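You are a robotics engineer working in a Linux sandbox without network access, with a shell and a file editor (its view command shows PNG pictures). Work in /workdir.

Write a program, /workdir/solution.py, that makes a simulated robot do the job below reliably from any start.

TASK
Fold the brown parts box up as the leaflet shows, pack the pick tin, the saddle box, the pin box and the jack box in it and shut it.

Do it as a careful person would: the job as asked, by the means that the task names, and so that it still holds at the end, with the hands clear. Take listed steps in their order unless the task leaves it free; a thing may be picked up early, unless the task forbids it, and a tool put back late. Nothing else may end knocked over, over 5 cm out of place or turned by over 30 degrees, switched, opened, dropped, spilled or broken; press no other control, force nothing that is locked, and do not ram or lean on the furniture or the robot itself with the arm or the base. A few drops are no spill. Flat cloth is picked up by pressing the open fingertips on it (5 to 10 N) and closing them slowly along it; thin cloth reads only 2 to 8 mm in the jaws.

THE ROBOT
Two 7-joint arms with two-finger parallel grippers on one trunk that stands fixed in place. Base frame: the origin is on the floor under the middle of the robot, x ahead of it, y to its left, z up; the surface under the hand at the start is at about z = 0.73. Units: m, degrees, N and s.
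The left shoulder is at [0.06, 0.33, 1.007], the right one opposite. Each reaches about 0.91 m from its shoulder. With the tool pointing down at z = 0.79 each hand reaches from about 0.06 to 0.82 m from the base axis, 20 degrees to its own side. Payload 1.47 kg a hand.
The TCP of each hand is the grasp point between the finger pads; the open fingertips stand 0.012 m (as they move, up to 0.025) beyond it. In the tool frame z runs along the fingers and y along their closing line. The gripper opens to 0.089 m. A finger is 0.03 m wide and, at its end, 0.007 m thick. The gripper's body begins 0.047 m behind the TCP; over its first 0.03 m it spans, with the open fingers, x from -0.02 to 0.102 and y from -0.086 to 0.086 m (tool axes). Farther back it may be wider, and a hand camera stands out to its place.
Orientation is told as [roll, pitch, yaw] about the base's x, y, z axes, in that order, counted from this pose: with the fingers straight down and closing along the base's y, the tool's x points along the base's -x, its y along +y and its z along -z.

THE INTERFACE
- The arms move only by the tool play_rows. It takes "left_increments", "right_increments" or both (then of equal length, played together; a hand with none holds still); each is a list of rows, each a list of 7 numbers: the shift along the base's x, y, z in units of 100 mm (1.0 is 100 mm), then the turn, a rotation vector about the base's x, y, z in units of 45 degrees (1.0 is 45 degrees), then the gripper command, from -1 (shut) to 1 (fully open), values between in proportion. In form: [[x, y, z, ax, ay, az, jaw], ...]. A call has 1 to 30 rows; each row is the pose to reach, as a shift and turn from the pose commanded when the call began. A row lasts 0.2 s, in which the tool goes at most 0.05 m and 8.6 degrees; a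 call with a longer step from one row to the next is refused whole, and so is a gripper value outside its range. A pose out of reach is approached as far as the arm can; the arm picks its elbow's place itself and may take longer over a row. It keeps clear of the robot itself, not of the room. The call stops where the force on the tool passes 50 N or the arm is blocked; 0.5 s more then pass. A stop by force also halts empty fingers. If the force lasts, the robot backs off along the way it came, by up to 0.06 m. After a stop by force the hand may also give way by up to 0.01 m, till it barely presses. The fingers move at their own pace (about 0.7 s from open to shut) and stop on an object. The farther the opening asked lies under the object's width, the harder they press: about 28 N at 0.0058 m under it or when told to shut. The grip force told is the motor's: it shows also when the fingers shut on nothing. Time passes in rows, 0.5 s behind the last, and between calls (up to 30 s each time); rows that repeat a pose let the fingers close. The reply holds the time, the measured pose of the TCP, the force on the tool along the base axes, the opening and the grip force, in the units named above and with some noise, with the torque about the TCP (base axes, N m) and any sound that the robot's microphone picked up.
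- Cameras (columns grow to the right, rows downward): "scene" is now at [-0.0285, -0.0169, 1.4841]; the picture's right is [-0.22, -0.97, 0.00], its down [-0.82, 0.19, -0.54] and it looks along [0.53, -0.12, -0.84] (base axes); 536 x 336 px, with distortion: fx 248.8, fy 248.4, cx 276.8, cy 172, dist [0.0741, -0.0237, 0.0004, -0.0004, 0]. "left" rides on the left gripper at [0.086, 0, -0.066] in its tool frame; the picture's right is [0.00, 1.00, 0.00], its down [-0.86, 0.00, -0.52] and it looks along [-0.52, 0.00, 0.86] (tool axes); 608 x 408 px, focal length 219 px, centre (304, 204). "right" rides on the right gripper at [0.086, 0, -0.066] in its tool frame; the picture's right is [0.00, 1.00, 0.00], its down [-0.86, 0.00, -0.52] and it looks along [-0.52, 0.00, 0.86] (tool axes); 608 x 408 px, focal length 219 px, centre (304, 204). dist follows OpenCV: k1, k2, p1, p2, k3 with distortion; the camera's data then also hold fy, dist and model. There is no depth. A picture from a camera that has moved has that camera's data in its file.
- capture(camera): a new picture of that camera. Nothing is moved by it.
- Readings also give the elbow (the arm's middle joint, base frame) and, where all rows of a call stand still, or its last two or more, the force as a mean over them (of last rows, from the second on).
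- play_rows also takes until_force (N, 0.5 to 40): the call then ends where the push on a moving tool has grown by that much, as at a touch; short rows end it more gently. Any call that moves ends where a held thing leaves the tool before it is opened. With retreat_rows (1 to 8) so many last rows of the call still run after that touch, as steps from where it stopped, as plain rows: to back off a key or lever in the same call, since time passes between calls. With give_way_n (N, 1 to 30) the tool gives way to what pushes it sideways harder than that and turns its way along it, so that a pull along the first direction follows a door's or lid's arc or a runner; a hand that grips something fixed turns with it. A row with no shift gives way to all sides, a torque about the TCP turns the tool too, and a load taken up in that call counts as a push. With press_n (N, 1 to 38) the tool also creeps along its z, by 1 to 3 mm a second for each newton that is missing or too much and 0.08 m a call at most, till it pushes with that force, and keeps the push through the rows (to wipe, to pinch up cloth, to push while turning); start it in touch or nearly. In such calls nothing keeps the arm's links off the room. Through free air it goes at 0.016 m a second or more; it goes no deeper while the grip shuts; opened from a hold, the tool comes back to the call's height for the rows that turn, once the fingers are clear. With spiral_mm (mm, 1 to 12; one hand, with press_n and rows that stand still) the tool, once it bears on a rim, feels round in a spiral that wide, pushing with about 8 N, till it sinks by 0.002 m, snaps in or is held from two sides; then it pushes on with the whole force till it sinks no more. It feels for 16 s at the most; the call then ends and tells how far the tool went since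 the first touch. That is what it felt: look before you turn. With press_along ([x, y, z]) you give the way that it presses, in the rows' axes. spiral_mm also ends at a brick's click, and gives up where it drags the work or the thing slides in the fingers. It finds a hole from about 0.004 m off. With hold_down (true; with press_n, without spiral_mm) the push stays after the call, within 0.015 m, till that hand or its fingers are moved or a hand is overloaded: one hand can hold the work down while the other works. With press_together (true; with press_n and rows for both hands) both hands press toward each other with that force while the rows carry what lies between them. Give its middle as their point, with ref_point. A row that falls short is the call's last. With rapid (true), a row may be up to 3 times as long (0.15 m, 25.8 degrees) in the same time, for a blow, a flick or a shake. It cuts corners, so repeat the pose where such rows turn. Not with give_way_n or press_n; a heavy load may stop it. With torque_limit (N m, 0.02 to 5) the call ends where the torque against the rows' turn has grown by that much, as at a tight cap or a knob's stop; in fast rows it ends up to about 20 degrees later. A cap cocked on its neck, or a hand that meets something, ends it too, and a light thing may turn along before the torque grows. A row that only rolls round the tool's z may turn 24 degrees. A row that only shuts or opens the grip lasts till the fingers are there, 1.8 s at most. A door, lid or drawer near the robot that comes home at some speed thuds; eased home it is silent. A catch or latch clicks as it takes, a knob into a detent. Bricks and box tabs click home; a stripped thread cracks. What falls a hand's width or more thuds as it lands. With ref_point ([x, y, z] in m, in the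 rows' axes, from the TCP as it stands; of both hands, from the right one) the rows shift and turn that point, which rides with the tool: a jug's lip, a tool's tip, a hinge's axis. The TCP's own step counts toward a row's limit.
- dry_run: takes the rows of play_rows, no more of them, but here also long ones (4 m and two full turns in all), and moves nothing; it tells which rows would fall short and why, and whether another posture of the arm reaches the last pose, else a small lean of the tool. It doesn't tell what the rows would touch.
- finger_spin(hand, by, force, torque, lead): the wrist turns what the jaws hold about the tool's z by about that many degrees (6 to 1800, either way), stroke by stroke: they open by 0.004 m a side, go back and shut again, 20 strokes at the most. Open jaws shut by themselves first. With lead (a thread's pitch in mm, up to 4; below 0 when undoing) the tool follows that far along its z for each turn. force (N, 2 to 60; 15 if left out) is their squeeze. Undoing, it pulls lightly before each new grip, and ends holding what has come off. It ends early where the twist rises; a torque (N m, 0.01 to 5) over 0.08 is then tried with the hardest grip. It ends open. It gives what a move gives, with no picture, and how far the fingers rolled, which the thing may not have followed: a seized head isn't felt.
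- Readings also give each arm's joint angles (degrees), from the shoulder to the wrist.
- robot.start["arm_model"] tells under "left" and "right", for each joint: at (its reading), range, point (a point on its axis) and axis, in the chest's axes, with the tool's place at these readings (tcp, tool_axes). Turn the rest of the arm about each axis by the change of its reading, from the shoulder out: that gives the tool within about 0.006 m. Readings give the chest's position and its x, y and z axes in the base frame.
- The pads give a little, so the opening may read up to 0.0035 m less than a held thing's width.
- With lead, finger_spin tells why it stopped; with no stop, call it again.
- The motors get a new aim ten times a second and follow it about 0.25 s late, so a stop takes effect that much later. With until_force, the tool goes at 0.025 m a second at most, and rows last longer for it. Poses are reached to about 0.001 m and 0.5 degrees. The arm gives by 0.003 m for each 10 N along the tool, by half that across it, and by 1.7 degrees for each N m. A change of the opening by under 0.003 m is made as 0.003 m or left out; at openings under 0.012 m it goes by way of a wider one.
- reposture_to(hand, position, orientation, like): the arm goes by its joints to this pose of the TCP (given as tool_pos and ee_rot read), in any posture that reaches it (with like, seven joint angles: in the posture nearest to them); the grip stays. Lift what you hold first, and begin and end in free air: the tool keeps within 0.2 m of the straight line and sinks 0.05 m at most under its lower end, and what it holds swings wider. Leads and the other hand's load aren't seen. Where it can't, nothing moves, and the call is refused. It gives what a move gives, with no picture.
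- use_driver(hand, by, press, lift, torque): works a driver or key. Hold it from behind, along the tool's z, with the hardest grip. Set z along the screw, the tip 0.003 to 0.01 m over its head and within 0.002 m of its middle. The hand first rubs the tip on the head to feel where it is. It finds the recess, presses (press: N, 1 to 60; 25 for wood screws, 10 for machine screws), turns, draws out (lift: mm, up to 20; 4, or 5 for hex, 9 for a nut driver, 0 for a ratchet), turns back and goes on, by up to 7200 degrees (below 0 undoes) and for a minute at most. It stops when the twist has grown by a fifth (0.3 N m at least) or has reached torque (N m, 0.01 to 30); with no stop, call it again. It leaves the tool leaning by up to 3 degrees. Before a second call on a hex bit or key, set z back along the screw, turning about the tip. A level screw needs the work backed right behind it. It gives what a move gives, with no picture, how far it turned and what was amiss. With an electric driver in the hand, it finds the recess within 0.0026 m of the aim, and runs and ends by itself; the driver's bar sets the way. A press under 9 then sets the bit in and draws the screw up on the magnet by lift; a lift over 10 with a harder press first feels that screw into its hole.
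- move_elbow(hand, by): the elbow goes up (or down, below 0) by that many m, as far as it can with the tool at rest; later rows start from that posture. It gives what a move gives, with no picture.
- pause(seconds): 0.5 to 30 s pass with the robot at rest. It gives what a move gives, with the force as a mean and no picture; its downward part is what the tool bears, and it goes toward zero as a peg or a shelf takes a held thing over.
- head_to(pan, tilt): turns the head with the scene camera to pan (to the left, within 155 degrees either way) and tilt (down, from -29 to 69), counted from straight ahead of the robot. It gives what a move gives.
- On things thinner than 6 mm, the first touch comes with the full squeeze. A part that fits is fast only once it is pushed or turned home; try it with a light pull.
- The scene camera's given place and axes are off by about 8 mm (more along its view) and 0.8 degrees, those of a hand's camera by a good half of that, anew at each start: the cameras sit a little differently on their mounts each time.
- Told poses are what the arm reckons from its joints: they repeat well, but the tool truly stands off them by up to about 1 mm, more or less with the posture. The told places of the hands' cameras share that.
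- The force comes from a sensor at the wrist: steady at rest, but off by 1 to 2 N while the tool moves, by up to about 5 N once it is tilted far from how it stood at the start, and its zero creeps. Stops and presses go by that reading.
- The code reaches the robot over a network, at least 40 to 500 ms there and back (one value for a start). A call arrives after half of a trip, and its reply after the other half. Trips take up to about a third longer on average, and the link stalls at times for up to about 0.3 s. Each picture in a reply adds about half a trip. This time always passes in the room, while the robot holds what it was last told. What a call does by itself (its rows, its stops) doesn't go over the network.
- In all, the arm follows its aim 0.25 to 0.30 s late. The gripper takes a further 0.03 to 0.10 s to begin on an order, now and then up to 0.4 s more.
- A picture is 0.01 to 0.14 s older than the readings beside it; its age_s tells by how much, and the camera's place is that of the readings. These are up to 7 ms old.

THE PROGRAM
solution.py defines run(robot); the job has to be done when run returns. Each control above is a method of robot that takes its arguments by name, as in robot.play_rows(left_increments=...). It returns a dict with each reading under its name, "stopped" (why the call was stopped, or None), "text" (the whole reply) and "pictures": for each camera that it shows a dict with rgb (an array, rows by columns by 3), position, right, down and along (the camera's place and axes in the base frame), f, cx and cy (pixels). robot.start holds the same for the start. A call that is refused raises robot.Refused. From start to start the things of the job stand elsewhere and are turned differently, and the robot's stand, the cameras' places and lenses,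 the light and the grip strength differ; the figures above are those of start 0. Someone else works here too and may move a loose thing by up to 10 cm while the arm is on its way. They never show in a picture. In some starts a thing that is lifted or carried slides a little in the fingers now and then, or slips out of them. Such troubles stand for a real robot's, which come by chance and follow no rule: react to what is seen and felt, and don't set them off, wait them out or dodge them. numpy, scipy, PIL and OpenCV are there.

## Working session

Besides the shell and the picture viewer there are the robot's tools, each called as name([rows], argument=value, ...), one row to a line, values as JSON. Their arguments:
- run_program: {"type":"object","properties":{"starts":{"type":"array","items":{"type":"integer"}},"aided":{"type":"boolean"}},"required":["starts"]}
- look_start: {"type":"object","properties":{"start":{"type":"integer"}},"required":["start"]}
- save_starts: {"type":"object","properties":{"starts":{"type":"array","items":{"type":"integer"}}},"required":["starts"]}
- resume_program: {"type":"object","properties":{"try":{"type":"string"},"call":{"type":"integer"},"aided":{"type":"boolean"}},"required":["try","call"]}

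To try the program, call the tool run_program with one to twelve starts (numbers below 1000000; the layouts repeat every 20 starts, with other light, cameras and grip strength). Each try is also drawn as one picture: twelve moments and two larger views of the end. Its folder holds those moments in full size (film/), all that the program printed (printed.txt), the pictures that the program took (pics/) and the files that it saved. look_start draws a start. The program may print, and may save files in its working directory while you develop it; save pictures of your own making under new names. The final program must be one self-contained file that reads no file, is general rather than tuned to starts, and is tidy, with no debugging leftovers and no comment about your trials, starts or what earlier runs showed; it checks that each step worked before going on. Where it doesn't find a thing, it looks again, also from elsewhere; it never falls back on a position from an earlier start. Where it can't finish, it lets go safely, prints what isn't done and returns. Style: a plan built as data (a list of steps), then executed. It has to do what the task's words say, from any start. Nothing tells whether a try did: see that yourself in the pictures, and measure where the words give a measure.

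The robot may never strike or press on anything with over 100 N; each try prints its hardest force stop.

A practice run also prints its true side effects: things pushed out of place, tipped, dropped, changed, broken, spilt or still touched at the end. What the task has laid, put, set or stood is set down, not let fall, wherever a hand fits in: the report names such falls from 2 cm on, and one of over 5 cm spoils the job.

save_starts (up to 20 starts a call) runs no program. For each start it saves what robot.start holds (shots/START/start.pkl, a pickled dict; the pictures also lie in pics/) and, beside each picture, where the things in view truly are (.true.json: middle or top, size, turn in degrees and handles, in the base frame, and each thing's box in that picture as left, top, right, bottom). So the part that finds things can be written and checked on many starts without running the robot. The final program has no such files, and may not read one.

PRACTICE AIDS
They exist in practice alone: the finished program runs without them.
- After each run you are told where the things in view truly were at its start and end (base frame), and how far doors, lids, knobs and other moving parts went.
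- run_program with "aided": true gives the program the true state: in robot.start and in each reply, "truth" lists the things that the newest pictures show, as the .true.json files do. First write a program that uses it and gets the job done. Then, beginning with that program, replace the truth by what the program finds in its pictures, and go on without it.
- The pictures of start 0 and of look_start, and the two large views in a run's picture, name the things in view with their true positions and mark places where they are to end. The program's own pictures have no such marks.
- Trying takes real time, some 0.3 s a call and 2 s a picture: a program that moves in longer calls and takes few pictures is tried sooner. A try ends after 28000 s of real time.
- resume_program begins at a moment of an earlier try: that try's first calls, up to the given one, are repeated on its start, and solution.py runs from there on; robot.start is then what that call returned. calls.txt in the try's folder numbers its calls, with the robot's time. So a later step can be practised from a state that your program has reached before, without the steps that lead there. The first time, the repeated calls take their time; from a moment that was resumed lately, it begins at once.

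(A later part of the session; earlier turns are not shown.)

```bash
cd /workdir && cat src/job.py
```

```text
# ---------------------------------------------------------------- the job

ASIDE = -0.32  # The parts wait to the right of this y while the box is folded.


def finger_reach(direction, lean):
    """How far (mm) the shut, chamfered fingers stand out from their end's middle toward a bearing in the (y, z) plane."""
    corners = [side * across * unit(-lean) + back * unit(90 - lean) for across, back in ((4, 0), (13, 9), (13, 30)) for side in (-1, 1)]
    return max(corner @ unit(direction) for corner in corners)


def on_inner_wall(angles, along):
    """(d, z) at the front wall's crease of a point so far (mm) along the inner wall, for the three creases' angles."""
    return sum(length * unit(angle) for length, angle in zip((49, 6.9, along), np.cumsum(angles))) + (0, 1.5)


class Job:
    def __init__(self, robot):
        self.robot, self.arms, self.eyes = robot, Arms(robot), Eyes(robot)
        self.box, self.mat, self.views, self.parts = None, None, {}, {}
        self.carried, self.holder, self.wing_bends, self.attempt, self.acted = None, None, {}, 0, False

    # ------------------------------------------------------------ looking

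    def lookout(self, hand):
        """A pose high beside the box, from which the hand's camera sees all of it and the arm hides nothing."""
        points = np.array([(0.4, 0.08, 0)])
        if self.box:
            points = np.array([self.box.point(0, y) for y in ((0, 160) if self.box["back wall"] > 20 else (40,))])
        x = np.clip(points[:, 0].mean() + 0.07, 0.42, min(0.58, self.mat.far - 0.14) if self.mat else 0.5)
        y = SIGN[hand] * np.clip((SIGN[hand] * points[:, 1]).max() + 0.24, 0.12, 0.42)
        return Pose([x, y, TABLE + 0.22], tool(180, 20, 90 * SIGN[hand]), 0)

    def withdraw(self, *hands):
        """Lifts the hands clear and takes them to their lookouts."""
        arms = self.arms
        low = [h for h in hands if arms.aim[h].tip[2] < TABLE + 0.06]
        if low:
            arms.move({h: arms.aim[h].shifted(0.05 * UP) for h in low}, speed=0.12)
            arms.settle(*low)
        arms.go({h: self.lookout(h) for h in hands}, 190)
        self.holder = None

    def look(self, bent=()):
        """Finds the box and the angles of its creases; where it fails, the hands look from farther back and higher up."""
        self.withdraw(*HANDS)
        for hand in HANDS:
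            self.arms.straighten(hand, self.lookout(hand))
        for back, up in ((0, 0), (0.08, 0.03), (0.03, 0.09)):
            if back:
                self.arms.move({h: self.lookout(h).shifted((-back, 0, up)) for h in HANDS})
            self.views, self.parts = {camera: self.eyes.view(camera) for camera in ("scene", *HANDS)}, {}
            box = self.eyes.find_box(list(self.views.values()), self.box, bent)
            if box:
                self.box = box
                return
        raise Trouble("the box is not in sight")

    def part(self, name):
        """The part as the last look shows it, or None."""
        if name not in self.parts:
            self.parts[name] = self.eyes.find_part(list(self.views.values()), name, self.mat)
        return self.parts[name]

    def seek(self, name):
        """The part as the last look shows it, else as the right hand finds it from other places."""
        if not self.part(name):
            start = self.arms.aim[RIGHT]
            for x, y in ((0.38, -0.42), (0.38, -0.15), (0.52, -0.38), (0.5, -0.05)):
                self.arms.go({RIGHT: Pose([x, y, TABLE + 0.22], tool(180), 0)}, 220)
                self.parts[name] = self.eyes.find_part([self.eyes.view(RIGHT), self.eyes.view("scene")], name, self.mat)
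                if self.parts[name]:
                    break
            self.arms.go({RIGHT: start}, 220)
        if not self.part(name):
            raise Trouble(f"the {name} is not in sight")
        return self.part(name)

    def survey(self):
        """Finds the flat blank, sets the cameras right by it, and maps the mat."""
        arms, eyes = self.arms, self.eyes
        arms.note(self.robot.head_to(pan=(2, -8, 10)[self.attempt % 3], tilt=55))
        self.box = None
        for hand in HANDS:
            arms.straighten(hand, self.lookout(hand))
        self.look()
        views, target = list(self.views.values()), self.box.point(0, 50)
        for hand in HANDS:
            shoulder = arms.chain[hand].shoulder
            for turn in (50, 285):
                yaw = bearing(target - shoulder) + SIGN[hand] * turn
                reach = target[:2] - 0.035 * unit(yaw) - shoulder[:2]
                place = shoulder[:2] + reach * min(1, 0.56 / np.linalg.norm(reach))
                arms.go({hand: Pose([min(place[0], 0.52), place[1], TABLE + 0.2], tool(yaw), 0)}, 200)
                views.append(eyes.view(hand))
            if hand == RIGHT:
                views.append(eyes.view("scene"))
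            self.withdraw(hand)
        self.box = eyes.calibrate(views, self.box)
        parts = [eyes.find_part(views, name) for name in PARTS]
        if not all(parts):
            raise Trouble("not all the parts are in sight")
        self.mat = Mat([view for view in views if view.camera == "scene"], self.box, parts)
        eyes.table_edge = self.mat.near

    def approach(self, poses, height=100):
        """Takes the hands close to the box and makes sure that it has not been moved since the last look."""
        self.arms.go(poses, height)
        camera = next((h for h in HANDS if h not in poses and h != self.holder), "scene")
        if self.eyes.moved(self.views[camera], self.eyes.view(camera), self.box):
            raise Trouble("the box has been moved")

    def station(self, name):
        """Where the box is worked on, so that both hands reach and the lid stays clear of the leaflet."""
        near, far = self.mat.near, self.mat.far
        if name == "sides" and wrap(self.box.yaw) < 0:
            return Frame(min(max(0.42, near + 0.12), far - 0.32), 0.02, -90)
        if name == "sides":
            return Frame(min(max(0.45, near + 0.19), far - 0.21), 0.02, 90)
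        if name == "wings":
            return Frame(max(min(0.575, far - 0.1), near + 0.27), -0.01, 78)
        return Frame(max(0.45, near + 0.135), {"walls": 0.02, "flap": -0.06, "packing": -0.03}[name], 0)

    def stands_at(self, name):
        goal = self.station(name)
        return self.box.distance(goal) < 35 and abs(wrap(self.box.yaw - goal.yaw)) < 12

    # ------------------------------------------------------------ the parts

    def others(self, name):
        return [self.part(other) for other in PARTS if other != name and self.part(other)]

    def finger_room(self, name, pose):
        """How far (mm) the open fingers stay from the other parts in this pose."""
        fingers = [pose.tip + pose.axes @ (along * MM, side * (pose.gap / 2 + out * MM), 0)
                   for side in (-1, 1) for out in (0, 12) for along in (-15, 0, 15)]
        return min((np.max(np.abs(p.local(f)[:2]) - np.array(p.size[:2]) / 2) for p in self.others(name) for f in fingers), default=50)

    def choose_grip(self, name, part, upright):
        """The tool's turn and lean on the part that is within reach and keeps clearest of other things."""
        choices = []
        for turn in (90, -90) if upright else (0, 90, 180, -90):
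            for lean in (0,) if upright else (0, 12, -12, 22, 32):
                pose = self.grip_pose(part, turn, lean, 14)
                body, across, camera = pose.backed(65).tip, pose.axes[:, 1], pose.axes[:, 0]
                room = min(self.mat.room(p) for p in (body + 0.1 * camera, body + 0.08 * across, body - 0.08 * across))
                cost = abs(lean) + 8 * max(0, 6 - self.finger_room(name, pose)) + 2000 * max(0, 0.025 - room)
                choices.append((cost + abs(self.arms.turn_of(RIGHT, pose.axes) + (250 if upright else 130)) / 40, turn, lean))
        for _, turn, lean in sorted(choices):
            pose = self.grip_pose(part, turn, lean, 14)
            if self.arms.chain[RIGHT].reaches(pose) and self.arms.chain[RIGHT].reaches(pose.backed(60)):
                return turn, lean
        raise Trouble(f"the {name} is out of reach")

    @staticmethod
    def grip_pose(part, turn, lean, slack):
        width = part.size[0 if turn % 180 else 1]
        return part.pose(0, 0, 4.5 + 15 * abs(unit(lean)[1]), tool(turn, lean, turn), width + slack)

    def pick_up(self, name, upright):
        """Grips the part after a last look from close above it; returns the part as found and the grip."""
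        arms, part = self.arms, self.seek(name)
        for _ in range(4):
            grip = self.choose_grip(name, part, upright)
            arms.go({RIGHT: self.grip_pose(part, *grip, 20).backed(60)}, 90)
            expected, part = part, self.eyes.find_part([self.eyes.view(RIGHT)], name, self.mat)
            if part is None:
                raise Trouble(f"the {name} is no longer where it was")
            part = Part(*part.origin[:2], expected.yaw + wrap(part.yaw - expected.yaw, 180), part.size)
            if part.distance(expected) < 12 and abs(part.yaw - expected.yaw) < 12:
                break
        else:
            raise Trouble(f"the {name} does not lie still")
        arms.move({RIGHT: self.grip_pose(part, *grip, 14).backed(22)}, speed=0.08)
        arms.move({RIGHT: self.grip_pose(part, *grip, 14)}, speed=0.025, until_force=10)
        arms.move({RIGHT: self.grip_pose(part, *grip, -8)}, rest=1)
        self.carried = name, part.size[0 if grip[0] % 180 else 1]
        self.check_grip()
        return part, grip

    def check_grip(self):
        name, width = self.carried
        if not -5 < self.arms.opening(RIGHT) - width < 3:
            raise Trouble(f"the {name} is not in the fingers")

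    def put_down(self, pose, slack):
        """Lowers the carried part to the pose, which is on its support, and opens the fingers."""
        arms = self.arms
        self.check_grip()
        arms.move({RIGHT: pose.shifted(0.021 * UP)}, speed=0.1, carrying=True)
        arms.lower(RIGHT, pose.tip[2] - 0.0005)
        self.check_grip()
        if arms.aim[RIGHT].tip[2] > pose.tip[2] + 0.013:
            raise Trouble(f"the {self.carried[0]} has met something on its way down")
        pose, self.carried = arms.aim[RIGHT].opened(self.carried[1] + slack), None
        arms.move({RIGHT: pose}, rest=1)
        arms.move({RIGHT: pose.backed(60)}, speed=0.12)

    def free_spot(self, name):
        """The place on the right of the mat, out of the folding's way, that is nearest to hand."""
        first = max(0.35, self.mat.near + 0.07)
        spots = [Frame(x, y, 0) for x in np.arange(first, first + 0.3, 0.01) for y in np.arange(ASIDE - 0.025, -0.6, -0.01)]
        spots = [s for s in spots if self.mat.room(s.origin) > 0.09 and all(s.distance(p) > 88 for p in self.others(name))]
        if not spots:
            raise Trouble(f"there is no free place for the {name}")
        return min(spots, key=lambda s: s.origin[0] - 1.05 * s.origin[1])

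    def set_aside(self, name):
        spot = self.free_spot(name)
        part, grip = self.pick_up(name, upright=False)
        pose = self.grip_pose(Part(*spot.origin[:2], -90 - grip[0], part.size), *grip, -8)
        above = pose.shifted(0.024 * UP)
        self.arms.go({RIGHT: above}, (above.tip[2] - TABLE) / MM, carrying=True)
        self.put_down(pose, 14)

    def is_aside(self, name):
        place = self.seek(name).origin
        return place[1] < ASIDE and place[0] < 0.62 and self.mat.room(place) > 0.085

    def pack(self, name):
        """Carries the part low to the front wall, over it, and down to its place; a hemmed-in part is first set free."""
        if self.finger_room(name, self.grip_pose(self.seek(name), 90, 0, 14)) < 2:
            return self.set_aside(name)
        part, _ = self.pick_up(name, upright=True)
        (x, y), gap, arms, box = SLOTS[name], part.size[0] - 8, self.arms, self.box
        arms.go({RIGHT: box.pose(x, -120, 29, tool(90), gap)}, 29, carrying=True)
        self.check_grip()
        if self.eyes.moved(self.views[LEFT], self.eyes.view(LEFT), box):
            raise Trouble("the box has been moved")
        arms.move({RIGHT: [box.pose(x, over, 61, tool(90), gap) for over in (-112, -22)]}, speed=0.15, carrying=True)
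        self.put_down(box.pose(x, y, 7.5, tool(90), gap), 6)

    def is_packed(self, name):
        x, y, _ = self.box.local(self.seek(name).origin)
        return abs(x) < 60 and abs(y - 2) < 46

    # ------------------------------------------------------------ ways to handle card

    def hold(self, hand, x, y, toward, lean=18, height=100, raised=0):
        """Presses the card on the table with shut fingers, and keeps that push while the other hand works.

        A lid that is raised by some angle is pushed down first; the tray then tips up behind it.
        """
        arms, box = self.arms, self.box
        touch = box.pose(x, y, 3 + 15 * unit(lean)[1], tool(toward + 180, lean, toward))
        angles = np.linspace(raised + 14, 8, 5) if raised > 10 else [0]
        way = [Pose(touch.swung(box.point(0, 69.1), box.axes[:, 0], a).tip + 0.012 * UP, touch.axes, 0) for a in angles]
        self.approach({hand: way[0]}, height)
        if raised > 10:
            arms.move({hand: way}, speed=0.06)
        arms.press(hand, touch, 26)
        self.holder = hand

    def hold_lid(self, hand, x, y, toward):
        box = self.box
        self.hold(hand, x, y, toward, lean=25, height=190, raised=box["back wall"] + box["lid"] - box["tray"])

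    def pry(self, hinge, width, path, retreat, push):
        """Sets a fingertip on the table against a panel's edge and lifts the edge by friction along a path.

        Tells whether the edge stayed on the finger to the end.
        """
        arms, hand = self.arms, hinge.hand
        arms.go({hand: hinge.pose(width + 7, 20, 9, 50)}, 80)
        arms.move({hand: [hinge.pose(width + 7, z, 9, 50) for z in (8, -2)]}, speed=0.04)
        floor = hinge.outer_finger(arms.measured(hand))[1]
        arms.move({hand: hinge.pose(width + 5, floor - 1.5, 9, 50)})
        arms.move({hand: [hinge.pose(width + 5 + d, floor + z, lean, 50) for d, z, lean in path]},
                  speed=0.02, wait=9, press_n=push, press_along=(-hinge.out).tolist())
        loaded = arms.force(hand)
        arms.move({hand: retreat}, speed=0.045)
        arms.settle(hand)
        return (loaded - arms.force(hand)) @ hinge.out > 2

    def slip_under(self, hinge, width):
        """Slides the outer finger, as a ramp, under a panel's edge that stands ajar."""
        arms, hand = self.arms, hinge.hand
        arms.move({hand: hinge.pose(width + 8, 5, 38, 30)}, speed=0.06, rest=1)
        free = arms.force(hand)
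        arms.move({hand: hinge.pose(width - 9, 5, 38, 30)}, speed=0.04, rest=1)
        if (arms.force(hand) - free) @ hinge.out > 7:
            raise Trouble("the fingertip has met the card's edge")

    def lift(self, hinge, width, angle, push=12):
< truncated lines 286-404 >
...20, 0, 30, 60, 85)] + [behind(a, 36, -13) for a in (100, 120, 146 + 8 * end)]
                arms.go({hand: behind(-48, 45, 13)}, 75)
                arms.move({hand: way}, speed=0.07)
                arms.pause(2)
                arms.move({hand: way[-2:-5:-1]}, speed=0.05)

    def ears_in(self, end):
        return all(self.box[EARS[side, end]] >= 55 for side in (-1, 1))

    def front_hinge(self):
        return Hinge(self.box, (0, -69.1), -90, RIGHT)

    def curl(self):
        """The angle between the front wall and the inner wall."""
        return self.box["wall top"] + self.box["inner wall"]

    def crease_wall_top(self):
        """Overbends this crease first: the wall top must come down on the ears, and later drop the tabs into their slots.

        The outer finger slides along the table to the crease; as the fingers shut, the inner one keeps the front wall flat.
        """
        arms, hinge = self.arms, self.front_hinge()
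        self.hold(LEFT, 0, 18, 90)
        if on_inner_wall([self.box[name] for name in ROLL], 47)[1] < 15:
            path = (-2, 12, 10), (-6, 26, 14), (-14, 39, 19), (-25, 50, 25), (-31, 54, 28)
            for _ in range(3):
                if self.pry(hinge, 103, path, [hinge.pose(92, 46, 34, 50), hinge.pose(114, 45, 34, 50)], 8):
                    break
        else:
            arms.go({RIGHT: hinge.pose(118, 30, 38, 30)}, 80)
        self.slip_under(hinge, 106)
        arms.move({RIGHT: [hinge.pose(d, 4.5, 38, gap) for d, gap in ((75, 40), (60, 40), (51, 34), (50, 20), (50, 8))]}, speed=0.03)
        self.pinch(RIGHT, hinge.centred(50.5, 4.5, 36), most=15)
        arms.move({RIGHT: [hinge.centred(49.5, 3.5, 15), hinge.centred(48.5, 3.5, -10)]}, turn=20, carrying=True)
        arms.pause(4)
        arms.move({RIGHT: hinge.centred(50, 4.5, 30)}, turn=20, carrying=True)
        self.release(RIGHT)

    def raise_front_wall(self):
        """Draws the front wall up by the inner wall, far enough for a fingertip to get under it."""
        arms, hinge, (front, top, inner) = self.arms, self.front_hinge(), (self.box[name] for name in ROLL)

        def astride(*angles):
            return hinge.centred(*on_inner_wall(angles, 24), 90 - sum(angles))

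        self.hold(LEFT, 0, 18, 90)
        self.grab(RIGHT, astride(front, top, inner), 100)
        way = [astride(a, min(top, 100 - a - inner / 2), inner / 2) for a in np.linspace(front, 62, 6)[1:]]
        arms.move({RIGHT: way}, speed=0.04, turn=25, rest=8, carrying=True)
        arms.move({RIGHT: way[-2:1:-1]}, speed=0.04, turn=25, carrying=True)
        self.release(RIGHT)

    def roll_inner_wall(self):
        """One finger stands the front wall up, the other curls the inner wall down and squeezes its tabs home."""
        arms, hinge = self.arms, self.front_hinge()
        self.hold(LEFT, 0, 18, 90)
        arms.go({RIGHT: hinge.pose(70, 30, 50, 80)}, 130)
        arms.move({RIGHT: [hinge.pose(*p) for p in ((60, 8, 50, 80), (40, 9, 50, 80), (30, 26, 50, 80))]}, speed=0.05)
        way = [hinge.pose(*p) for p in ((16, 33, 50, 80), (2, 36, 50, 80), (2, 34, 48, 58))]
        way += [hinge.spanning(*p) for p in (((-43, 53), (2, 22)), ((-41, 32), (1, 17)), ((-30, 16), (1, 10)),
                                             ((-23, 7), (1.5, 7)), ((-12, 7), (1.5, 7)), ((-4, 7), (-3, 7)))]
        arms.clicks = 0
        arms.move({RIGHT: way}, speed=0.03, turn=20)
        for lean in (7, 9, 11, 12):
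            for rock in (lean, -6):
                middle = (arms.measured(RIGHT).tip - hinge.origin) @ hinge.out / MM
                arms.move({RIGHT: hinge.centred(middle, 7, rock)}, turn=15, rest=2)
            if arms.clicks > 1:
                break
        arms.move({RIGHT: hinge.centred(middle, 7, 0)}, turn=15, rest=2)
        self.release(RIGHT)

    def press_tabs_home(self):
        """The fingers' ends lie across the wall top and press it level."""
        touch = self.box.pose(0, -65, 52, tool(90))
        self.approach({RIGHT: touch.backed(14)})
        self.arms.press(RIGHT, touch, 28)

    def tabs_home(self):
        """Once pressed, the front wall stands; if the tabs have not been heard to click, they are pressed a second time."""
        return self.acted and self.box["front wall"] > 78 and (self.arms.clicks > 1 or self.attempt > 0)

    def fold_back_wall(self):
        """Rolls the tray over onto its back wall, so that the table creases it, and leaves the lid lying flat."""
        arms, box = self.arms, self.box
        grip, pivot, axis = box.pose(0, -65.6, 7, tool(180)), box.point(0, 69.1, 1.5), -box.axes[:, 0]

        def rolled(tray, hand, back, rise):
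            pads = grip.backed(15).swung(pivot, axis, tray).tip + box.axes @ (0, -back, rise) * MM
            return Pose(pads, grip.swung(pivot, axis, hand).axes, 0).backed(-15)

        self.grab(LEFT, grip, 100, least=8, most=14)
        way = [rolled(*p) for p in ((15, 17, 8, 5), (30, 35, 20, 10), (45, 52, 34, 13), (62, 70, 50, 10), (76, 83, 64, 4),
                                    (86, 90, 70, -2), (96, 90, 70, -2))]
        for pose in way:
            arms.move({LEFT: pose}, speed=0.08, turn=20, carrying=True)
        arms.pause(5)
        arms.move({LEFT: [rolled(*p) for p in ((85, 83, 70, 0), (68, 68, 70, 0), (50, 50, 70, 0))]}, speed=0.08, turn=20, carrying=True)
        self.box = Box(*box.point(0, -70)[:2], box.yaw, box.angles)
        self.drag(LEFT, self.station("flap"))
        self.release(LEFT)

    def square_up(self, hinge, angle):
        """Bends a wing or the flap to square and lets it spring back."""
        self.lift(hinge, 41, angle)
        way = [hinge.under(*p) for p in ((40, 22.5, 38), (60, 22.5, 28), (80, 22.5, 10), (92, 22.5, 0))]
        self.arms.move({hinge.hand: way[2:]}, speed=0.04)
        self.arms.move({hinge.hand: way[-2::-1] + [hinge.under(40, 57, 38)]}, speed=0.06)

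    def fold_flap(self):
        """The flap gets only a light crease: its spring against the front wall is what keeps the lid shut."""
        self.hold_lid(RIGHT, -30, 195, 180)
        self.square_up(Hinge(self.box, (18, 246), 90, LEFT), self.box["lid flap"])

    def fold_wing(self, side):
        """Overbends a wing so that it springs back to square; farther each time that it has stayed short."""
        arms, hand, angle = self.arms, LEFT if side > 0 else RIGHT, self.box[WINGS[side]]
        hinge = Hinge(self.box, (82 * side, 196), 90 - 90 * side, hand)
        self.hold_lid(OTHER[hand], -40 * side, 185, 90 + 90 * side)
        if angle < 40:
            self.square_up(hinge, angle)
            arms.move({hand: [hinge.centred(57, 22, 20), hinge.centred(47, 14, 20)]}, speed=0.06)
        else:
            arms.go({hand: hinge.centred(50, 16, 20)}, 80)
        bend = self.wing_bends[side] = min(172, self.wing_bends[side] + 1.5 * (91.5 - angle)) if angle > 60 and side in self.wing_bends else 157
        way = [hinge.centred(26, 13, 18), hinge.centred(12, 15, 15)]
        for radius, (cos, sin) in zip((17, 22, 25.4, 25.4), map(unit, np.linspace(110, bend, 4))):
            way.append(hinge.centred(radius * cos + 4 * sin + 4, radius * sin - 1.5 * cos + 2.5, 15))
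        arms.move({hand: way}, speed=0.05)
        arms.pause(4)
        arms.move({hand: way[-2::-1]}, speed=0.025)

    def set_tray_down(self):
        """Turns the box back by a wing and raises the lid until the tray stands on its floor."""
        self.grab(LEFT, self.box.pose(82, 190, 16, tool(90, 15, 90)), 120)
        self.drag(LEFT, self.station("packing"))
        box, grip = self.box, self.arms.aim[LEFT]
        way = [grip.swung(box.point(0, 69.1, 1.5), box.axes[:, 0], part * box["tray"]) for part in (0.25, 0.5, 0.75, 1)]
        self.arms.move({LEFT: way}, speed=0.08, turn=20, carrying=True)
        self.release(LEFT)

    def shut_lid(self):
        """The left hand swings the lid over and backs the box; the right one steadies it, then tucks the flap in."""
        arms, box = self.arms, self.box
        behind, crease = Hinge(box, (0, 0), 90, LEFT), np.array([69.1, 50.4])

        def pushing(angle, radius, clear=0):
            point = (69.1, 1.5) + 48.9 * unit(min(angle, 90)) + radius * unit(angle)
            return behind.centred(*(point + (1.5 + finger_reach(angle + 90, 45) + clear) * unit(angle - 90)), 45)

        def clamping(angle, depth):
            backstop = np.array([70.5, 45])
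            start = crease + (1.5 - depth) * unit(angle - 90) - backstop
            along = start @ unit(angle)
            return behind.spanning(backstop + start + (np.sqrt(along ** 2 - start @ start + 76 ** 2) - along) * unit(angle), backstop)

        def tucking(angle, flap, clear=0):
            y, z = crease + 128 * unit(angle) + 32 * unit(angle + flap) + (1.5 + finger_reach(angle + flap + 90, -45) + clear) * unit(angle + flap - 90)
            return box.pose(0, y, max(z, 59), tool(180, 45, -90))

        def in_front(y, z, lean=52):
            return box.pose(0, y, z, tool(180, lean, -90))

        start = min(box["back wall"] + box["lid"] - 2, 80)
        self.approach({RIGHT: in_front(-60, 68), LEFT: pushing(start, 135, 45)}, 190)
        arms.move({RIGHT: [in_front(-60, 58), in_front(-60, 51)]}, speed=0.03, rest=2)
        arms.move({LEFT: pushing(start, 100, 8)}, speed=0.1)
        arms.move({LEFT: [pushing(a, np.interp(a, (41, 90, 138), (100, 80, 68))) for a in np.linspace(start + 6, 138, 9)]}, speed=0.08)
        arms.move({LEFT: clamping(138, 0)}, speed=0.04)
        arms.move({RIGHT: [in_front(-61, 62), in_front(-100, 75), in_front(-100, 150, 45), tucking(138, 40, 10)]}, speed=0.1)
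        free = arms.force(LEFT)
        for stages in (((138, 50), (139, 65), (140, 80), (142, 95), (145, 112)), ((150, 114), (155, 115)), ((159, 115), (164, 113))):
            arms.move({LEFT: [clamping(a, 1) for a, _ in stages], RIGHT: [tucking(*s) for s in stages]}, speed=0.04)
            if (arms.force(LEFT) - free)[2] > 12:
                raise Trouble("the lid is caught on a wall")
        arms.move({RIGHT: in_front(-100, 70, 45)}, speed=0.04)
        for angle in (170, 175, 180):
            arms.move({LEFT: clamping(angle, 1.5)}, speed=0.02)
            if (arms.force(LEFT) - free)[2] > 12:
                raise Trouble("the lid is caught on a wall")
        arms.pause(6)
        pose = arms.aim[LEFT]
        arms.move({LEFT: [pose.shifted(box.axes @ by * MM) for by in ((0, 6, 5), (0, 12, 35))]}, speed=0.015)
        self.box = box.bent(SHUT)

    def is_shut(self):
        return self.box["back wall"] + self.box["lid"] > 172 and self.box["lid flap"] > 65

    # ------------------------------------------------------------ running the plan

    def let_go(self):
        """Sets down what is carried, frees both hands and draws them back."""
        arms = self.arms
        arms.settle(*HANDS)
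        if self.carried and arms.opening(RIGHT) > self.carried[1] - 5:
            arms.lower(RIGHT, TABLE + 0.004)
        self.carried = None
        for hand in sorted(HANDS, key=lambda h: h == self.holder):
            pose = arms.aim[hand]
            if pose.tip[2] < TABLE + 0.19:
                if arms.opening(hand) > pose.gap / MM + 1.2:
                    pose = pose.opened(arms.opening(hand) + 16)
                arms.move({hand: [pose, pose.backed(50)]}, speed=0.06)
        arms.settle(*HANDS)

    def carry_out(self, step):
        """Repeats a step until its test holds on a fresh look; tells whether it came to that."""
        troubled = self.acted = False
        for attempt in range(step.tries + 1):
            try:
                if troubled:
                    self.let_go()
                if attempt and self.mat:
                    self.look(step.bends)
                troubled = False
                if step.done(self, *step.args):
                    return True
                if attempt < step.tries:
                    self.attempt = attempt
                    step.act(self, *step.args)
                    self.acted = True
            except (Trouble, self.robot.Refused) as trouble:
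                print(f"{step.name}: {trouble}")
                troubled = True
        return False


Step = namedtuple("Step", "name act done args bends tries", defaults=((), (), 5))

PLAN = [
    Step("find the blank", Job.survey, lambda job: job.mat is not None),
    *(Step(f"set the {name} aside", Job.set_aside, Job.is_aside, (name,), tries=8) for name in PARTS),
    Step("raise the first side", Job.raise_side, lambda job: job.sides_up(1), bends=tuple(SIDES.values()), tries=8),
    Step("raise the second side", Job.raise_side, lambda job: job.sides_up(2), bends=tuple(SIDES.values()), tries=8),
    Step("crease the sides", Job.crease_sides, lambda job: min(job.box[name] for name in SIDES.values()) > 78,
         bends=(*SIDES.values(), *EARS.values())),
    Step("turn the front to the right hand", Job.bring, Job.stands_at, ("walls",)),
    Step("fold the back ears in", Job.fold_ears, Job.ears_in, (1,), (EARS[-1, 1], EARS[1, 1])),
    Step("fold the front ears in", Job.fold_ears, Job.ears_in, (-1,), (EARS[-1, -1], EARS[1, -1])),
    Step("crease the wall top", Job.crease_wall_top, lambda job: job.curl() > 45, bends=ROLL),
    Step("raise the front wall", Job.raise_front_wall, lambda job: job.box["front wall"] > 17, bends=ROLL),
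    Step("roll the inner wall into its slots", Job.roll_inner_wall, lambda job: job.box["front wall"] > 78, bends=ROLL),
    Step("press the tabs home", Job.press_tabs_home, Job.tabs_home, bends=ROLL),
    Step("fold the back wall up", Job.fold_back_wall, lambda job: job.box["back wall"] > 25, bends=("back wall", "tray")),
    Step("bring the flap to the left hand", Job.bring, Job.stands_at, ("flap",), ("tray",)),
    Step("fold the lid's flap", Job.fold_flap, lambda job: job.box["lid flap"] > 30, bends=("lid flap", "tray")),
    Step("turn the wings to the hands", Job.bring, Job.stands_at, ("wings",), ("tray",)),
    *(Step(f"fold the {name}", Job.fold_wing, lambda job, side: job.box[WINGS[side]] > 86.5, (side,), (name, "tray")) for side, name in WINGS.items()),
    Step("set the tray down", Job.set_tray_down, lambda job: not job.box.tipped, bends=("tray",)),
    Step("bring the tray to the parts", Job.bring, Job.stands_at, ("packing",)),
    Step("make sure of the tabs", Job.press_tabs_home, Job.tabs_home, bends=ROLL),
    *(Step(f"pack the {name}", Job.pack, Job.is_packed, (name,), tries=8) for name in PARTS),
    Step("shut the lid", Job.shut_lid, Job.is_shut, bends=("back wall", "lid")),
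]


def run(robot):
    job = Job(robot)
    for index, step in enumerate(PLAN):
        if not job.carry_out(step):
            try:
                job.let_go()
                job.withdraw(*HANDS)
            except (Trouble, robot.Refused) as trouble:
                print(f"drawing back: {trouble}")
            print("Not done: " + "; ".join(s.name for s in PLAN[index:]))
            return
    print("The box is folded, packed and shut.")
```

```bash
cd /workdir && sed -n 280,410p src/job.py && cat src/head.py && cat src/motion.py && ./mk.sh log && tail -3 solution.py
```

```text
        free = arms.force(hand)
        arms.move({hand: hinge.pose(width - 9, 5, 38, 30)}, speed=0.04, rest=1)
        if (arms.force(hand) - free) @ hinge.out > 7:
            raise Trouble("the fingertip has met the card's edge")

    def lift(self, hinge, width, angle, push=12):
        """Gets the outer finger under a panel that stands at this angle, and raises it to 60 degrees."""
        arms, hand = self.arms, hinge.hand
        if angle < 10:
            path = [(*(width * (unit(a) - (1, 0))), 9 + 0.55 * a) for a in (12, 24, 36, 48)]
            self.pry(hinge, width, path, [hinge.under(40, width + 2, 38, 50), hinge.under(30, width + 20, 38, 40)], push)
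        else:
            arms.go({hand: hinge.under(40, width + 22, 38, 30)}, 80)
        way = [hinge.under(40, width - 16, 38), hinge.under(60, 0.55 * width, 28)]
        if angle < 28:
            self.slip_under(hinge, width)
            way = [hinge.pose(width - 12, 5, 38, 30), hinge.under(25, width - 13, 38, 28)] + way
        arms.move({hand: way}, speed=0.04)

    def pinch(self, hand, pose, least=1.2, most=7):
        self.arms.move({hand: pose}, rest=1)
        if not least < self.arms.opening(hand) < most:
            raise Trouble("the card is not between the fingers")

    def grab(self, hand, pose, height, **thickness):
        self.approach({hand: pose.opened(36).backed(50)}, height)
        self.arms.move({hand: pose.opened(36)}, speed=0.08)
        self.pinch(hand, pose, **thickness)

    def release(self, hand):
        pose = self.arms.aim[hand].opened(40)
        self.arms.move({hand: [pose, pose.backed(55)]}, speed=0.08)

    def drag(self, hand, goal):
        """Slides and turns the gripped box to the goal, keeping it off the leaflet."""
        box, grip, way = self.box, self.arms.aim[hand], []
        for part in np.linspace(0, 1, 9)[1:]:
            turn, place = part * wrap(goal.yaw - box.yaw), box.origin + part * (goal.origin - box.origin)
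            ahead = (box.outline() @ rot("z", box.yaw + turn)[0]).max() * MM
            place[0] = min(place[0], self.mat.far - 0.025 - ahead)
            way.append(grip.swung(box.origin, UP, turn).shifted(place - box.origin))
        self.arms.move({hand: way}, speed=0.1, turn=30, carrying=True)
        self.box = Box(*place[:2], goal.yaw, box.angles)

    def bring(self, name):
        """Takes the box by its right side wall to a station."""
        box = self.box
        hand = RIGHT if wrap(box.yaw) < -20 else LEFT
        if box.tipped:
            pose = box.pose(86.5, 18.6, 32, tool(90)).swung(box.point(0, 69.1, 1.5), box.axes[:, 0], -box["tray"])
            pose = Pose(pose.tip, box.axes @ tool(90, 18, 90), 0)
        else:
            pose = Hinge(box, (86.5, 0), 0, hand).astride(90, 0)
        self.grab(hand, pose, 180 if box["back wall"] > 20 else 100)
        self.drag(hand, self.station(name))
        self.release(hand)

    # ------------------------------------------------------------ the leaflet's steps

    def side_hinge(self, hand, flipped=False):
        """The side wall that faces this hand's way: its sign along the box's x, and its hinge."""
        side = 1 if SIGN[hand] * self.box.axes[1, 0] > 0 else -1
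        return side, Hinge(self.box, (86.5 * side, 0), 90 - 90 * side, hand, flipped)

    def choose_side(self, hands):
        """The hand, and which way round, that has the easiest reach to its side wall; another one after failures."""
        choices = []
        for hand in hands:
            chain, hinge = self.arms.chain[hand], self.side_hinge(hand)[1]
            q = chain.posture(hinge.pose(56, 0, 9, 50))
            for flipped in (False, True):
                hinge = self.side_hinge(hand, flipped)[1]
                way = [hinge.pose(58, 5, lean, 50) for lean in (9, 16, 24, 31, 38)] + [hinge.astride(a, 0) for a in (60, 70, 80, 90)]
                twisted = q is None or flipped != (abs(q[6]) > 90)
                ease = min(chain.ease(way[k]) for k in (0, 4, -1))
                choices.append((not self.arms.could_go(hand, way), twisted, -ease, hand, flipped))
        choices = [c for c in sorted(choices) if c[0] == min(choices)[0]]
        return choices[self.attempt // 3 % len(choices)][3:]

    def raise_side(self):
        """Raises a side wall and, by it, brings the blank to where both hands can work on it."""
        arms, box = self.arms, self.box
        up = [h for h in HANDS if box[SIDES[self.side_hinge(h)[0]]] > 30]
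        hand, flipped = self.choose_side([OTHER[up[0]]] if up and self.stands_at("sides") else up[:1] or HANDS)
        side, hinge = self.side_hinge(hand, flipped)
        away = 90 + 90 * side
        self.hold(OTHER[hand], 0, 0, away + np.clip(wrap(-90 * SIGN[hand] - box.yaw - away), -25, 25))
        self.lift(hinge, 49.5, box[SIDES[side]], push=14)
        arms.move({hand: hinge.under(70, 22, 20)}, speed=0.04)
        self.pinch(hand, hinge.astride(70, 0))
        self.withdraw(OTHER[hand])
        arms.move({hand: hinge.astride(90, 0)}, carrying=True)
        if not self.stands_at("sides"):
            self.drag(hand, self.station("sides"))
            hinge = self.side_hinge(hand, flipped)[1]
        arms.move({hand: hinge.astride(52, 0)}, turn=30)
        self.release(hand)

    def sides_up(self, count):
        return self.stands_at("sides") and sum(self.box[name] > 30 for name in SIDES.values()) >= count

    def crease_sides(self):
        """Both hands bend the side walls far inward, against each other, so that they spring back to upright."""
        arms, hinges = self.arms, {h: self.side_hinge(h)[1] for h in HANDS}

        def along(points):
            return {h: [hinge.centred(d, z, 15) for d, z in points] for h, hinge in hinges.items()}

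        path = [(35, 18), (14, 21), (0, 23), (-12, 26), (-22, 28), (-29, 27), (-35.5, 20)]
        self.approach({h: way[0] for h, way in along([(62, 18)]).items()}, 80)
        arms.move(along(path), speed=0.05)
        arms.pause(7)
        arms.move(along(path[-2::-1]), speed=0.03)

    def fold_ears(self, end):
        """Sweeps the two ears at the back (1) or the front (-1) inward, well past square."""
        arms, box, hand = self.arms, self.box, LEFT if end > 0 else RIGHT
        self.hold(OTHER[hand], 0, 4 - 4 * end, -90 * end, lean=22)
        for side in (-1, 1):
            def behind(angle, radius, offset):
                cos, sin = unit(angle)
                return box.pose(side * (87 + offset - 0.95 * radius * sin), end * (76.6 + radius * cos), 16, tool(90 * end + 180, 15, 90 * end))

            if box[EARS[side, end]] < 55:
                way = [behind(a, 44, 13) for a in (-20, 0, 30, 60, 85)] + [behind(a, 36, -13) for a in (100, 120, 146 + 8 * end)]
                arms.go({hand: behind(-48, 45, 13)}, 75)
                arms.move({hand: way}, speed=0.07)
                arms.pause(2)
                arms.move({hand: way[-2:-5:-1]}, speed=0.05)

    def ears_in(self, end):
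"""Folds the parts box as its leaflet shows, packs the four parts and shuts the lid.

The job is the list PLAN at the end of this file. Each step has a test, made on what the cameras and the
fingers report, and is repeated until that test holds. Points in the base frame are in m; points in a Frame
or at a Hinge are in mm; angles are in degrees.
"""
import re
from collections import namedtuple
from functools import cached_property
from itertools import product

import cv2
import numpy as np
from scipy.spatial.transform import Rotation as Rot

MM = 1e-3
TABLE = 0.73
LEFT, RIGHT = "left", "right"
HANDS = (LEFT, RIGHT)
SIGN = {LEFT: 1, RIGHT: -1}
OTHER = {LEFT: RIGHT, RIGHT: LEFT}
UP = np.array([0.0, 0.0, 1.0])
DOWN = np.diag([-1.0, 1.0, -1.0])
FULL = 0.0889

# Length, width and height of each part, and its place in the box.
PARTS = {"pick tin": (56, 38, 16), "saddle box": (58, 34, 17), "pin box": (52, 36, 16), "jack box": (54, 40, 18)}
SLOTS = {"pick tin": (37, -22), "saddle box": (-36, 28), "pin box": (38, 28), "jack box": (-38, -22)}


class Trouble(Exception):
    """Something did not go as planned; the step is begun again after a new look."""


# ---------------------------------------------------------------- geometry

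def rot(axis, angle):
    return Rot.from_euler(axis, angle, degrees=True).as_matrix()


def unit(angle):
    return np.array([np.cos(np.radians(angle)), np.sin(np.radians(angle))])


def bearing(vector):
    return np.degrees(np.arctan2(vector[1], vector[0]))


def wrap(angle, period=360):
    return (angle + period / 2) % period - period / 2


def tool(yaw, lean=0, toward=0):
    """Axes of a tool that points down, is turned by yaw and leans its body toward a bearing."""
    return rot("z", toward) @ rot("y", lean) @ rot("z", yaw - toward) @ DOWN


def tip_length(gap):
    """How far the fingers' ends stand beyond the TCP at this opening."""
    return np.sqrt(0.055 ** 2 - (0.03547 - (FULL - gap) / 2) ** 2) - 0.03004


class Pose:
    """A hand's pose: the point between the fingers' ends, the tool's axes and the opening."""

    def __init__(self, tip, axes, gap):
        self.tip, self.axes, self.gap = np.array(tip, float), np.array(axes, float), float(gap)

    @property
    def tcp(self):
        return self.tip - self.axes[:, 2] * tip_length(self.gap)

    def shifted(self, by):
        return Pose(self.tip + by, self.axes, self.gap)

    def backed(self, mm):
        return self.shifted(-mm * MM * self.axes[:, 2])

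    def opened(self, mm):
        return Pose(self.tip, self.axes, min(mm * MM, FULL))

    def swung(self, point, axis, angle):
        turn = Rot.from_rotvec(np.radians(angle) * np.asarray(axis)).as_matrix()
        return Pose(point + turn @ (self.tip - point), turn @ self.axes, self.gap)

    def toward(self, other, part):
        turn = Rot.from_rotvec(part * Rot.from_matrix(other.axes @ self.axes.T).as_rotvec()).as_matrix()
        return Pose(self.tip + part * (other.tip - self.tip), turn @ self.axes, self.gap + part * (other.gap - self.gap))


class Frame:
    """A place and a turn on the table."""

    def __init__(self, x, y, yaw):
        self.origin, self.yaw, self.axes = np.array([x, y, TABLE]), yaw, rot("z", yaw)

    def point(self, x, y, z=0):
        return self.origin + self.axes @ np.array([x, y, z]) * MM

    def local(self, point):
        return (point - self.origin) @ self.axes / MM

    def pose(self, x, y, z, axes, gap=0):
        return Pose(self.point(x, y, z), self.axes @ axes, min(gap * MM, FULL))

    def distance(self, other):
        return np.linalg.norm(self.origin - other.origin) / MM


class Hinge:
    """A crease as one hand works on it: d runs outward from the crease, z up from the table.

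    The fingers close across the crease, and the hand leans outward.
    """

    def __init__(self, frame, at, outward, hand, flipped=False):
        self.origin, self.hand, self.sign = frame.point(*at), hand, SIGN[hand] * (-1 if flipped else 1)
        self.out = frame.axes @ np.r_[unit(outward), 0]

    def centred(self, d, z, lean, gap=0):
        """The pose with the middle between the fingers' ends at (d, z)."""
        cos, sin = unit(lean)
        along, across = -(sin * self.out + cos * UP), self.sign * (sin * UP - cos * self.out)
        return Pose(self.origin + (d * self.out + z * UP) * MM, np.c_[np.cross(across, along), across, along], gap * MM)

    def pose(self, d, z, lean, gap):
        """The pose with the outer finger's end at (d, z)."""
        cos, sin = unit(lean)
        return self.centred(d - cos * gap / 2, z + sin * gap / 2, lean, gap)

    def spanning(self, inner, outer):
        """The pose with the two fingers' ends at these points."""
        span = np.subtract(inner, outer)
        return self.pose(*outer, 180 - bearing(span) % 360, np.hypot(*span))

    def under(self, angle, radius, lean, gap=24):
        """The outer finger bears the panel, raised to this angle, from below."""
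        return self.pose(*(radius * unit(angle) + 1.5 * unit(angle - 90) + (0, 1.5)), lean, gap)

    def astride(self, angle, gap, radius=22):
        """The fingers lie along both faces of the panel, raised to this angle."""
        return self.centred(*(radius * unit(angle) + (0, 1.5)), 90 - angle, gap)

    def outer_finger(self, pose):
        """(d, z) of the outer finger's end in this pose."""
        end = (pose.tip - self.sign * pose.axes[:, 1] * pose.gap / 2 - self.origin) / MM
        return np.array([end @ self.out, end[2]])


# ---------------------------------------------------------------- the arms

class Chain:
    """One arm's kinematics, in the base frame."""

    def __init__(self, model, chest, chest_axes):
        self.zero, self.limits = np.radians(model["at"]), np.radians(model["range"])
        self.points = chest + np.array(model["point"]) @ chest_axes
        self.spin = np.array(model["axis"]) @ chest_axes
        self.spin /= np.linalg.norm(self.spin, axis=1)[:, None]
        self.tcp = chest + np.array(model["tcp"]) @ chest_axes
        self.axes = Rot.from_matrix((np.array(model["tool_axes"]) @ chest_axes).T).as_matrix()
        self.shoulder = self.points[0]

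    def forward(self, q):
        turns = Rot.from_rotvec(self.spin * (q - self.zero)[:, None]).as_matrix()
        r, t, points, spins = np.eye(3), np.zeros(3), [], []
        for turn, point, spin in zip(turns, self.points, self.spin):
            points.append(r @ point + t)
            spins.append(r @ spin)
            r, t = r @ turn, t + r @ (point - turn @ point)
        return r @ self.tcp + t, r @ self.axes, np.array(points), np.array(spins)

    def solve(self, pose, q, rest):
        """Joint angles near q that reach the pose, drawn toward the rest posture; None if there are none."""
        weight = np.array([0.3, 0.3, 1.0, 0.0, 0.3, 0.1, 0.02])
        for step in range(60):
            tcp, axes, points, spins = self.forward(q)
            error = np.r_[pose.tcp - tcp, 0.3 * Rot.from_matrix(pose.axes @ axes.T).as_rotvec()]
            if step > 20 and np.linalg.norm(error) < 5e-4:
                return q
            jacobian = np.vstack([np.cross(spins, tcp - points).T, 0.3 * spins.T])
            inverse = jacobian.T @ np.linalg.inv(jacobian @ jacobian.T + 1e-4 * np.eye(6))
            change = inverse @ error + (step < 20) * 0.5 * (np.eye(7) - inverse @ jacobian) @ (weight * (rest - q))
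            change *= min(1.0, 0.4 / (np.abs(change).max() + 1e-9))
            q = np.clip(q + change, self.limits[:, 0] + 0.1, self.limits[:, 1] - 0.1)
        return None

    def posture(self, pose):
        """Joint angles with the elbow up, the forearm unrolled and the last joint near its middle, or None."""
        wrist = pose.tcp - 0.25 * pose.axes[:, 2] - self.shoulder
        rest = np.radians([bearing(wrist) * self.spin[0, 2], 15, 0, 115, 0, 60, 0])
        found = [self.solve(pose, np.r_[rest[:6], roll], rest) for roll in (0, 2, -2)]
        found = [q for q in found if q is not None]
        weight = np.array([0.3, 0.3, 1, 0, 0.5, 0.1, 0.1])
        return np.degrees(min(found, key=lambda q: weight @ (q - rest) ** 2)) if found else None

    def ease(self, pose):
        """How far (degrees) the posture for a pose is from a stretched or folded elbow and from a straight wrist."""
        q = self.posture(pose)
        return -90 if q is None else min(q[3] - 30, 176 - q[3], q[5] + 10)

    def reaches(self, pose):
        """Whether the pose is reached with the elbow still bent and room left in the last joint."""
        q = self.posture(pose)
        return q is not None and q[3] > 50 and abs(q[6]) < 155


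class Arms:
    """Moves the hands through poses and keeps track of what they were last told."""

    def __init__(self, robot):
        self.robot, self.last, self.clicks = robot, robot.start, 0
        chest, chest_axes = np.array(self.last["chest position"]), np.array(self.last["chest axes"])
        self.chain = {h: Chain(self.last["arm_model"][h], chest, chest_axes) for h in HANDS}
        self.aim = {h: self.measured(h) for h in HANDS}

    def measured(self, hand, gap=None):
        axes = Rot.from_euler("xyz", self.last[hand + "_ee_rot"], degrees=True).as_matrix() @ DOWN
        gap = np.clip(self.last[hand + "_opening"], 0, FULL) if gap is None else gap
        return Pose(np.array(self.last[hand + "_tool_pos"]) + axes[:, 2] * tip_length(gap), axes, gap)

    def force(self, hand):
        return np.array(self.last[hand + "_ft_force"])

    def opening(self, hand):
        return self.last[hand + "_opening"] / MM

    def note(self, reply):
        self.last = reply
        self.clicks += "".join(re.findall(r"heard:.*", reply["text"])).count("click")

    def pause(self, seconds):
        self.note(self.robot.pause(seconds=seconds))

    def settle(self, *hands):
        """Takes the measured poses as the aims, as the robot does after a stop."""
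        for hand in hands:
            self.aim[hand] = self.measured(hand, self.aim[hand].gap)

    def rows(self, hand, poses):
        base = self.aim[hand]
        return [np.r_[(p.tcp - base.tcp) * 10, Rot.from_matrix(p.axes @ base.axes.T).as_rotvec(degrees=True) / 45,
                      np.clip(2 * p.gap / FULL - 1, -1, 1)].tolist() for p in poses]

    def play(self, poses, carrying=False, **options):
        """Plays one pose a row. Card that slides off a fingertip is no loss unless the hand is carrying it."""
        still = {h: self.aim[h] for h in HANDS if h not in poses}
        while len(next(iter(poses.values()))):
            part, poses = {h: p[:30] for h, p in poses.items()}, {h: p[30:] for h, p in poses.items()}
            self.note(self.robot.play_rows(**{h + "_increments": self.rows(h, p) for h, p in part.items()}, **options))
            self.aim.update({h: p[-1] for h, p in part.items()})
            why = self.last["stopped"] or next((key for key in self.last if "out of reach" in key), None)
            if why or options:
                self.settle(*(HANDS if self.last["stopped"] else part))
            if why and (carrying or options or "left the tool" not in why):
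                raise Trouble(why)
            if why:
                row = int(re.search(r"row (\d+)", why).group(1))
                rest = {h: p[min(row, len(p) - 1):] + poses[h] for h, p in part.items()}
                rest.update({h: [pose] * len(next(iter(rest.values()))) for h, pose in still.items()})
                lead = self.between({h: [self.aim[h], p[0]] for h, p in rest.items()}, 0.1, 30)
                poses = {h: lead[h] + p[1:] for h, p in rest.items()}

    @staticmethod
    def between(ways, speed, turn):
        """Rows along the hands' waypoints, within a speed (m/s) and a rate of turn (degrees/s)."""
        poses = {h: [] for h in ways}
        for i in range(len(next(iter(ways.values()))) - 1):
            seconds = max(max(np.linalg.norm(b.tcp - a.tcp) / speed, np.linalg.norm(b.tip - a.tip) / speed,
                              np.degrees(Rot.from_matrix(b.axes @ a.axes.T).magnitude()) / turn, abs(b.gap - a.gap) / 0.1)
                          for a, b in (w[i:i + 2] for w in ways.values()))
            count = int(np.ceil(seconds / 0.2 - 1e-6))
            for h, w in ways.items():
                poses[h] += [w[i].toward(w[i + 1], (k + 1) / count) for k in range(count)]
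        return {h: p or [ways[h][-1]] for h, p in poses.items()}

    def move(self, ways, speed=0.2, turn=40, wait=0, rest=0, **options):
        """Moves each hand through its pose or list of poses, with still rows before (wait) and after (rest)."""
        ways = {h: w if isinstance(w, list) else [w] for h, w in ways.items()}
        poses = self.between({h: [self.aim[h]] + w for h, w in ways.items()}, speed, turn)
        self.play({h: [self.aim[h]] * wait + p + [p[-1]] * rest for h, p in poses.items()}, **options)

    def lower(self, hand, height):
        """Goes straight down to a height, or until the hand or its load touches something."""
        pose = self.aim[hand]
        poses = self.between({hand: [pose, pose.shifted((height - pose.tip[2]) * UP)]}, 0.025, 40)[hand][:30]
        self.note(self.robot.play_rows(**{hand + "_increments": self.rows(hand, poses)}, until_force=6))
        self.settle(*(HANDS if self.last["stopped"] else [hand]))

    def press(self, hand, touch, newtons):
        """Aims so far beyond the pose of first touch that the hand bears straight down with this force, and stays so."""
        free = self.force(hand)
        self.move({hand: [touch, touch.shifted(-0.008 * UP)]}, speed=0.03, rest=2)
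        for _ in range(4):
            excess = self.force(hand) - free - newtons * UP
            if np.abs(excess).max() < 2.5:
                break
            self.move({hand: self.aim[hand].shifted(excess / (2000, 2000, 2400))}, rest=1)

    @staticmethod
    def turn_of(hand, axes):
        """The tool's turn about the vertical, counted within the range that this arm's wrist has."""
        _, _, z, w = Rot.from_matrix(axes @ DOWN).as_quat()
        middle = 130 * SIGN[hand]
        return middle + wrap(np.degrees(2 * np.arctan2(z, w)) - middle)

    def way(self, hand, pose, height):
        """Waypoints up to a height (mm), across with the wrist turning the way that it can, and down to the pose."""
        high = [Pose([*p.tip[:2], max(p.tip[2], TABLE + height * MM)], p.axes, p.gap) for p in (self.aim[hand], pose)]
        turns = [self.turn_of(hand, p.axes) for p in high]
        leans = [Pose(p.tip, p.axes @ DOWN @ rot("z", -t), p.gap) for p, t in zip(high, turns)]
        way = []
        for part in np.linspace(0, 1, 5):
            p = leans[0].toward(leans[1], part)
            way.append(Pose(p.tip, p.axes @ rot("z", np.interp(part, (0, 1), turns)) @ DOWN, p.gap))
        return way + [high[1].toward(pose, 0.85), pose]

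    def go(self, poses, height=100, **options):
        self.move({h: self.way(h, p, height) for h, p in poses.items()}, speed=0.22, turn=42, **options)

    def could_go(self, hand, poses):
        """Whether the robot expects to reach each of these poses in turn, from where the hand is now."""
        rows = self.rows(hand, self.way(hand, poses[0], 100) + poses[1:])
        return "fall short" not in self.robot.dry_run(**{hand + "_increments": rows})["text"]

    def straighten(self, hand, pose):
        """Brings the arm by its joints to the pose, in its usual posture, unless it stands so already."""
        like = self.chain[hand].posture(pose)
        if like is None or np.abs(like - self.last[hand + "_joint angles"]).max() < 12:
            return
        tcp = Pose(pose.tip, pose.axes, self.aim[hand].gap).tcp
        angles = Rot.from_matrix(pose.axes @ DOWN).as_euler("xyz", degrees=True)
        try:
            self.note(self.robot.reposture_to(hand=hand, position=tcp.tolist(), orientation=angles.tolist(), like=like.tolist()))
        except self.robot.Refused:
            return
        self.settle(hand)

        _run(robot)
    print('sim',round(ST['t']),'calls',ST['n'])
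STOP=None; RESUME=None
```

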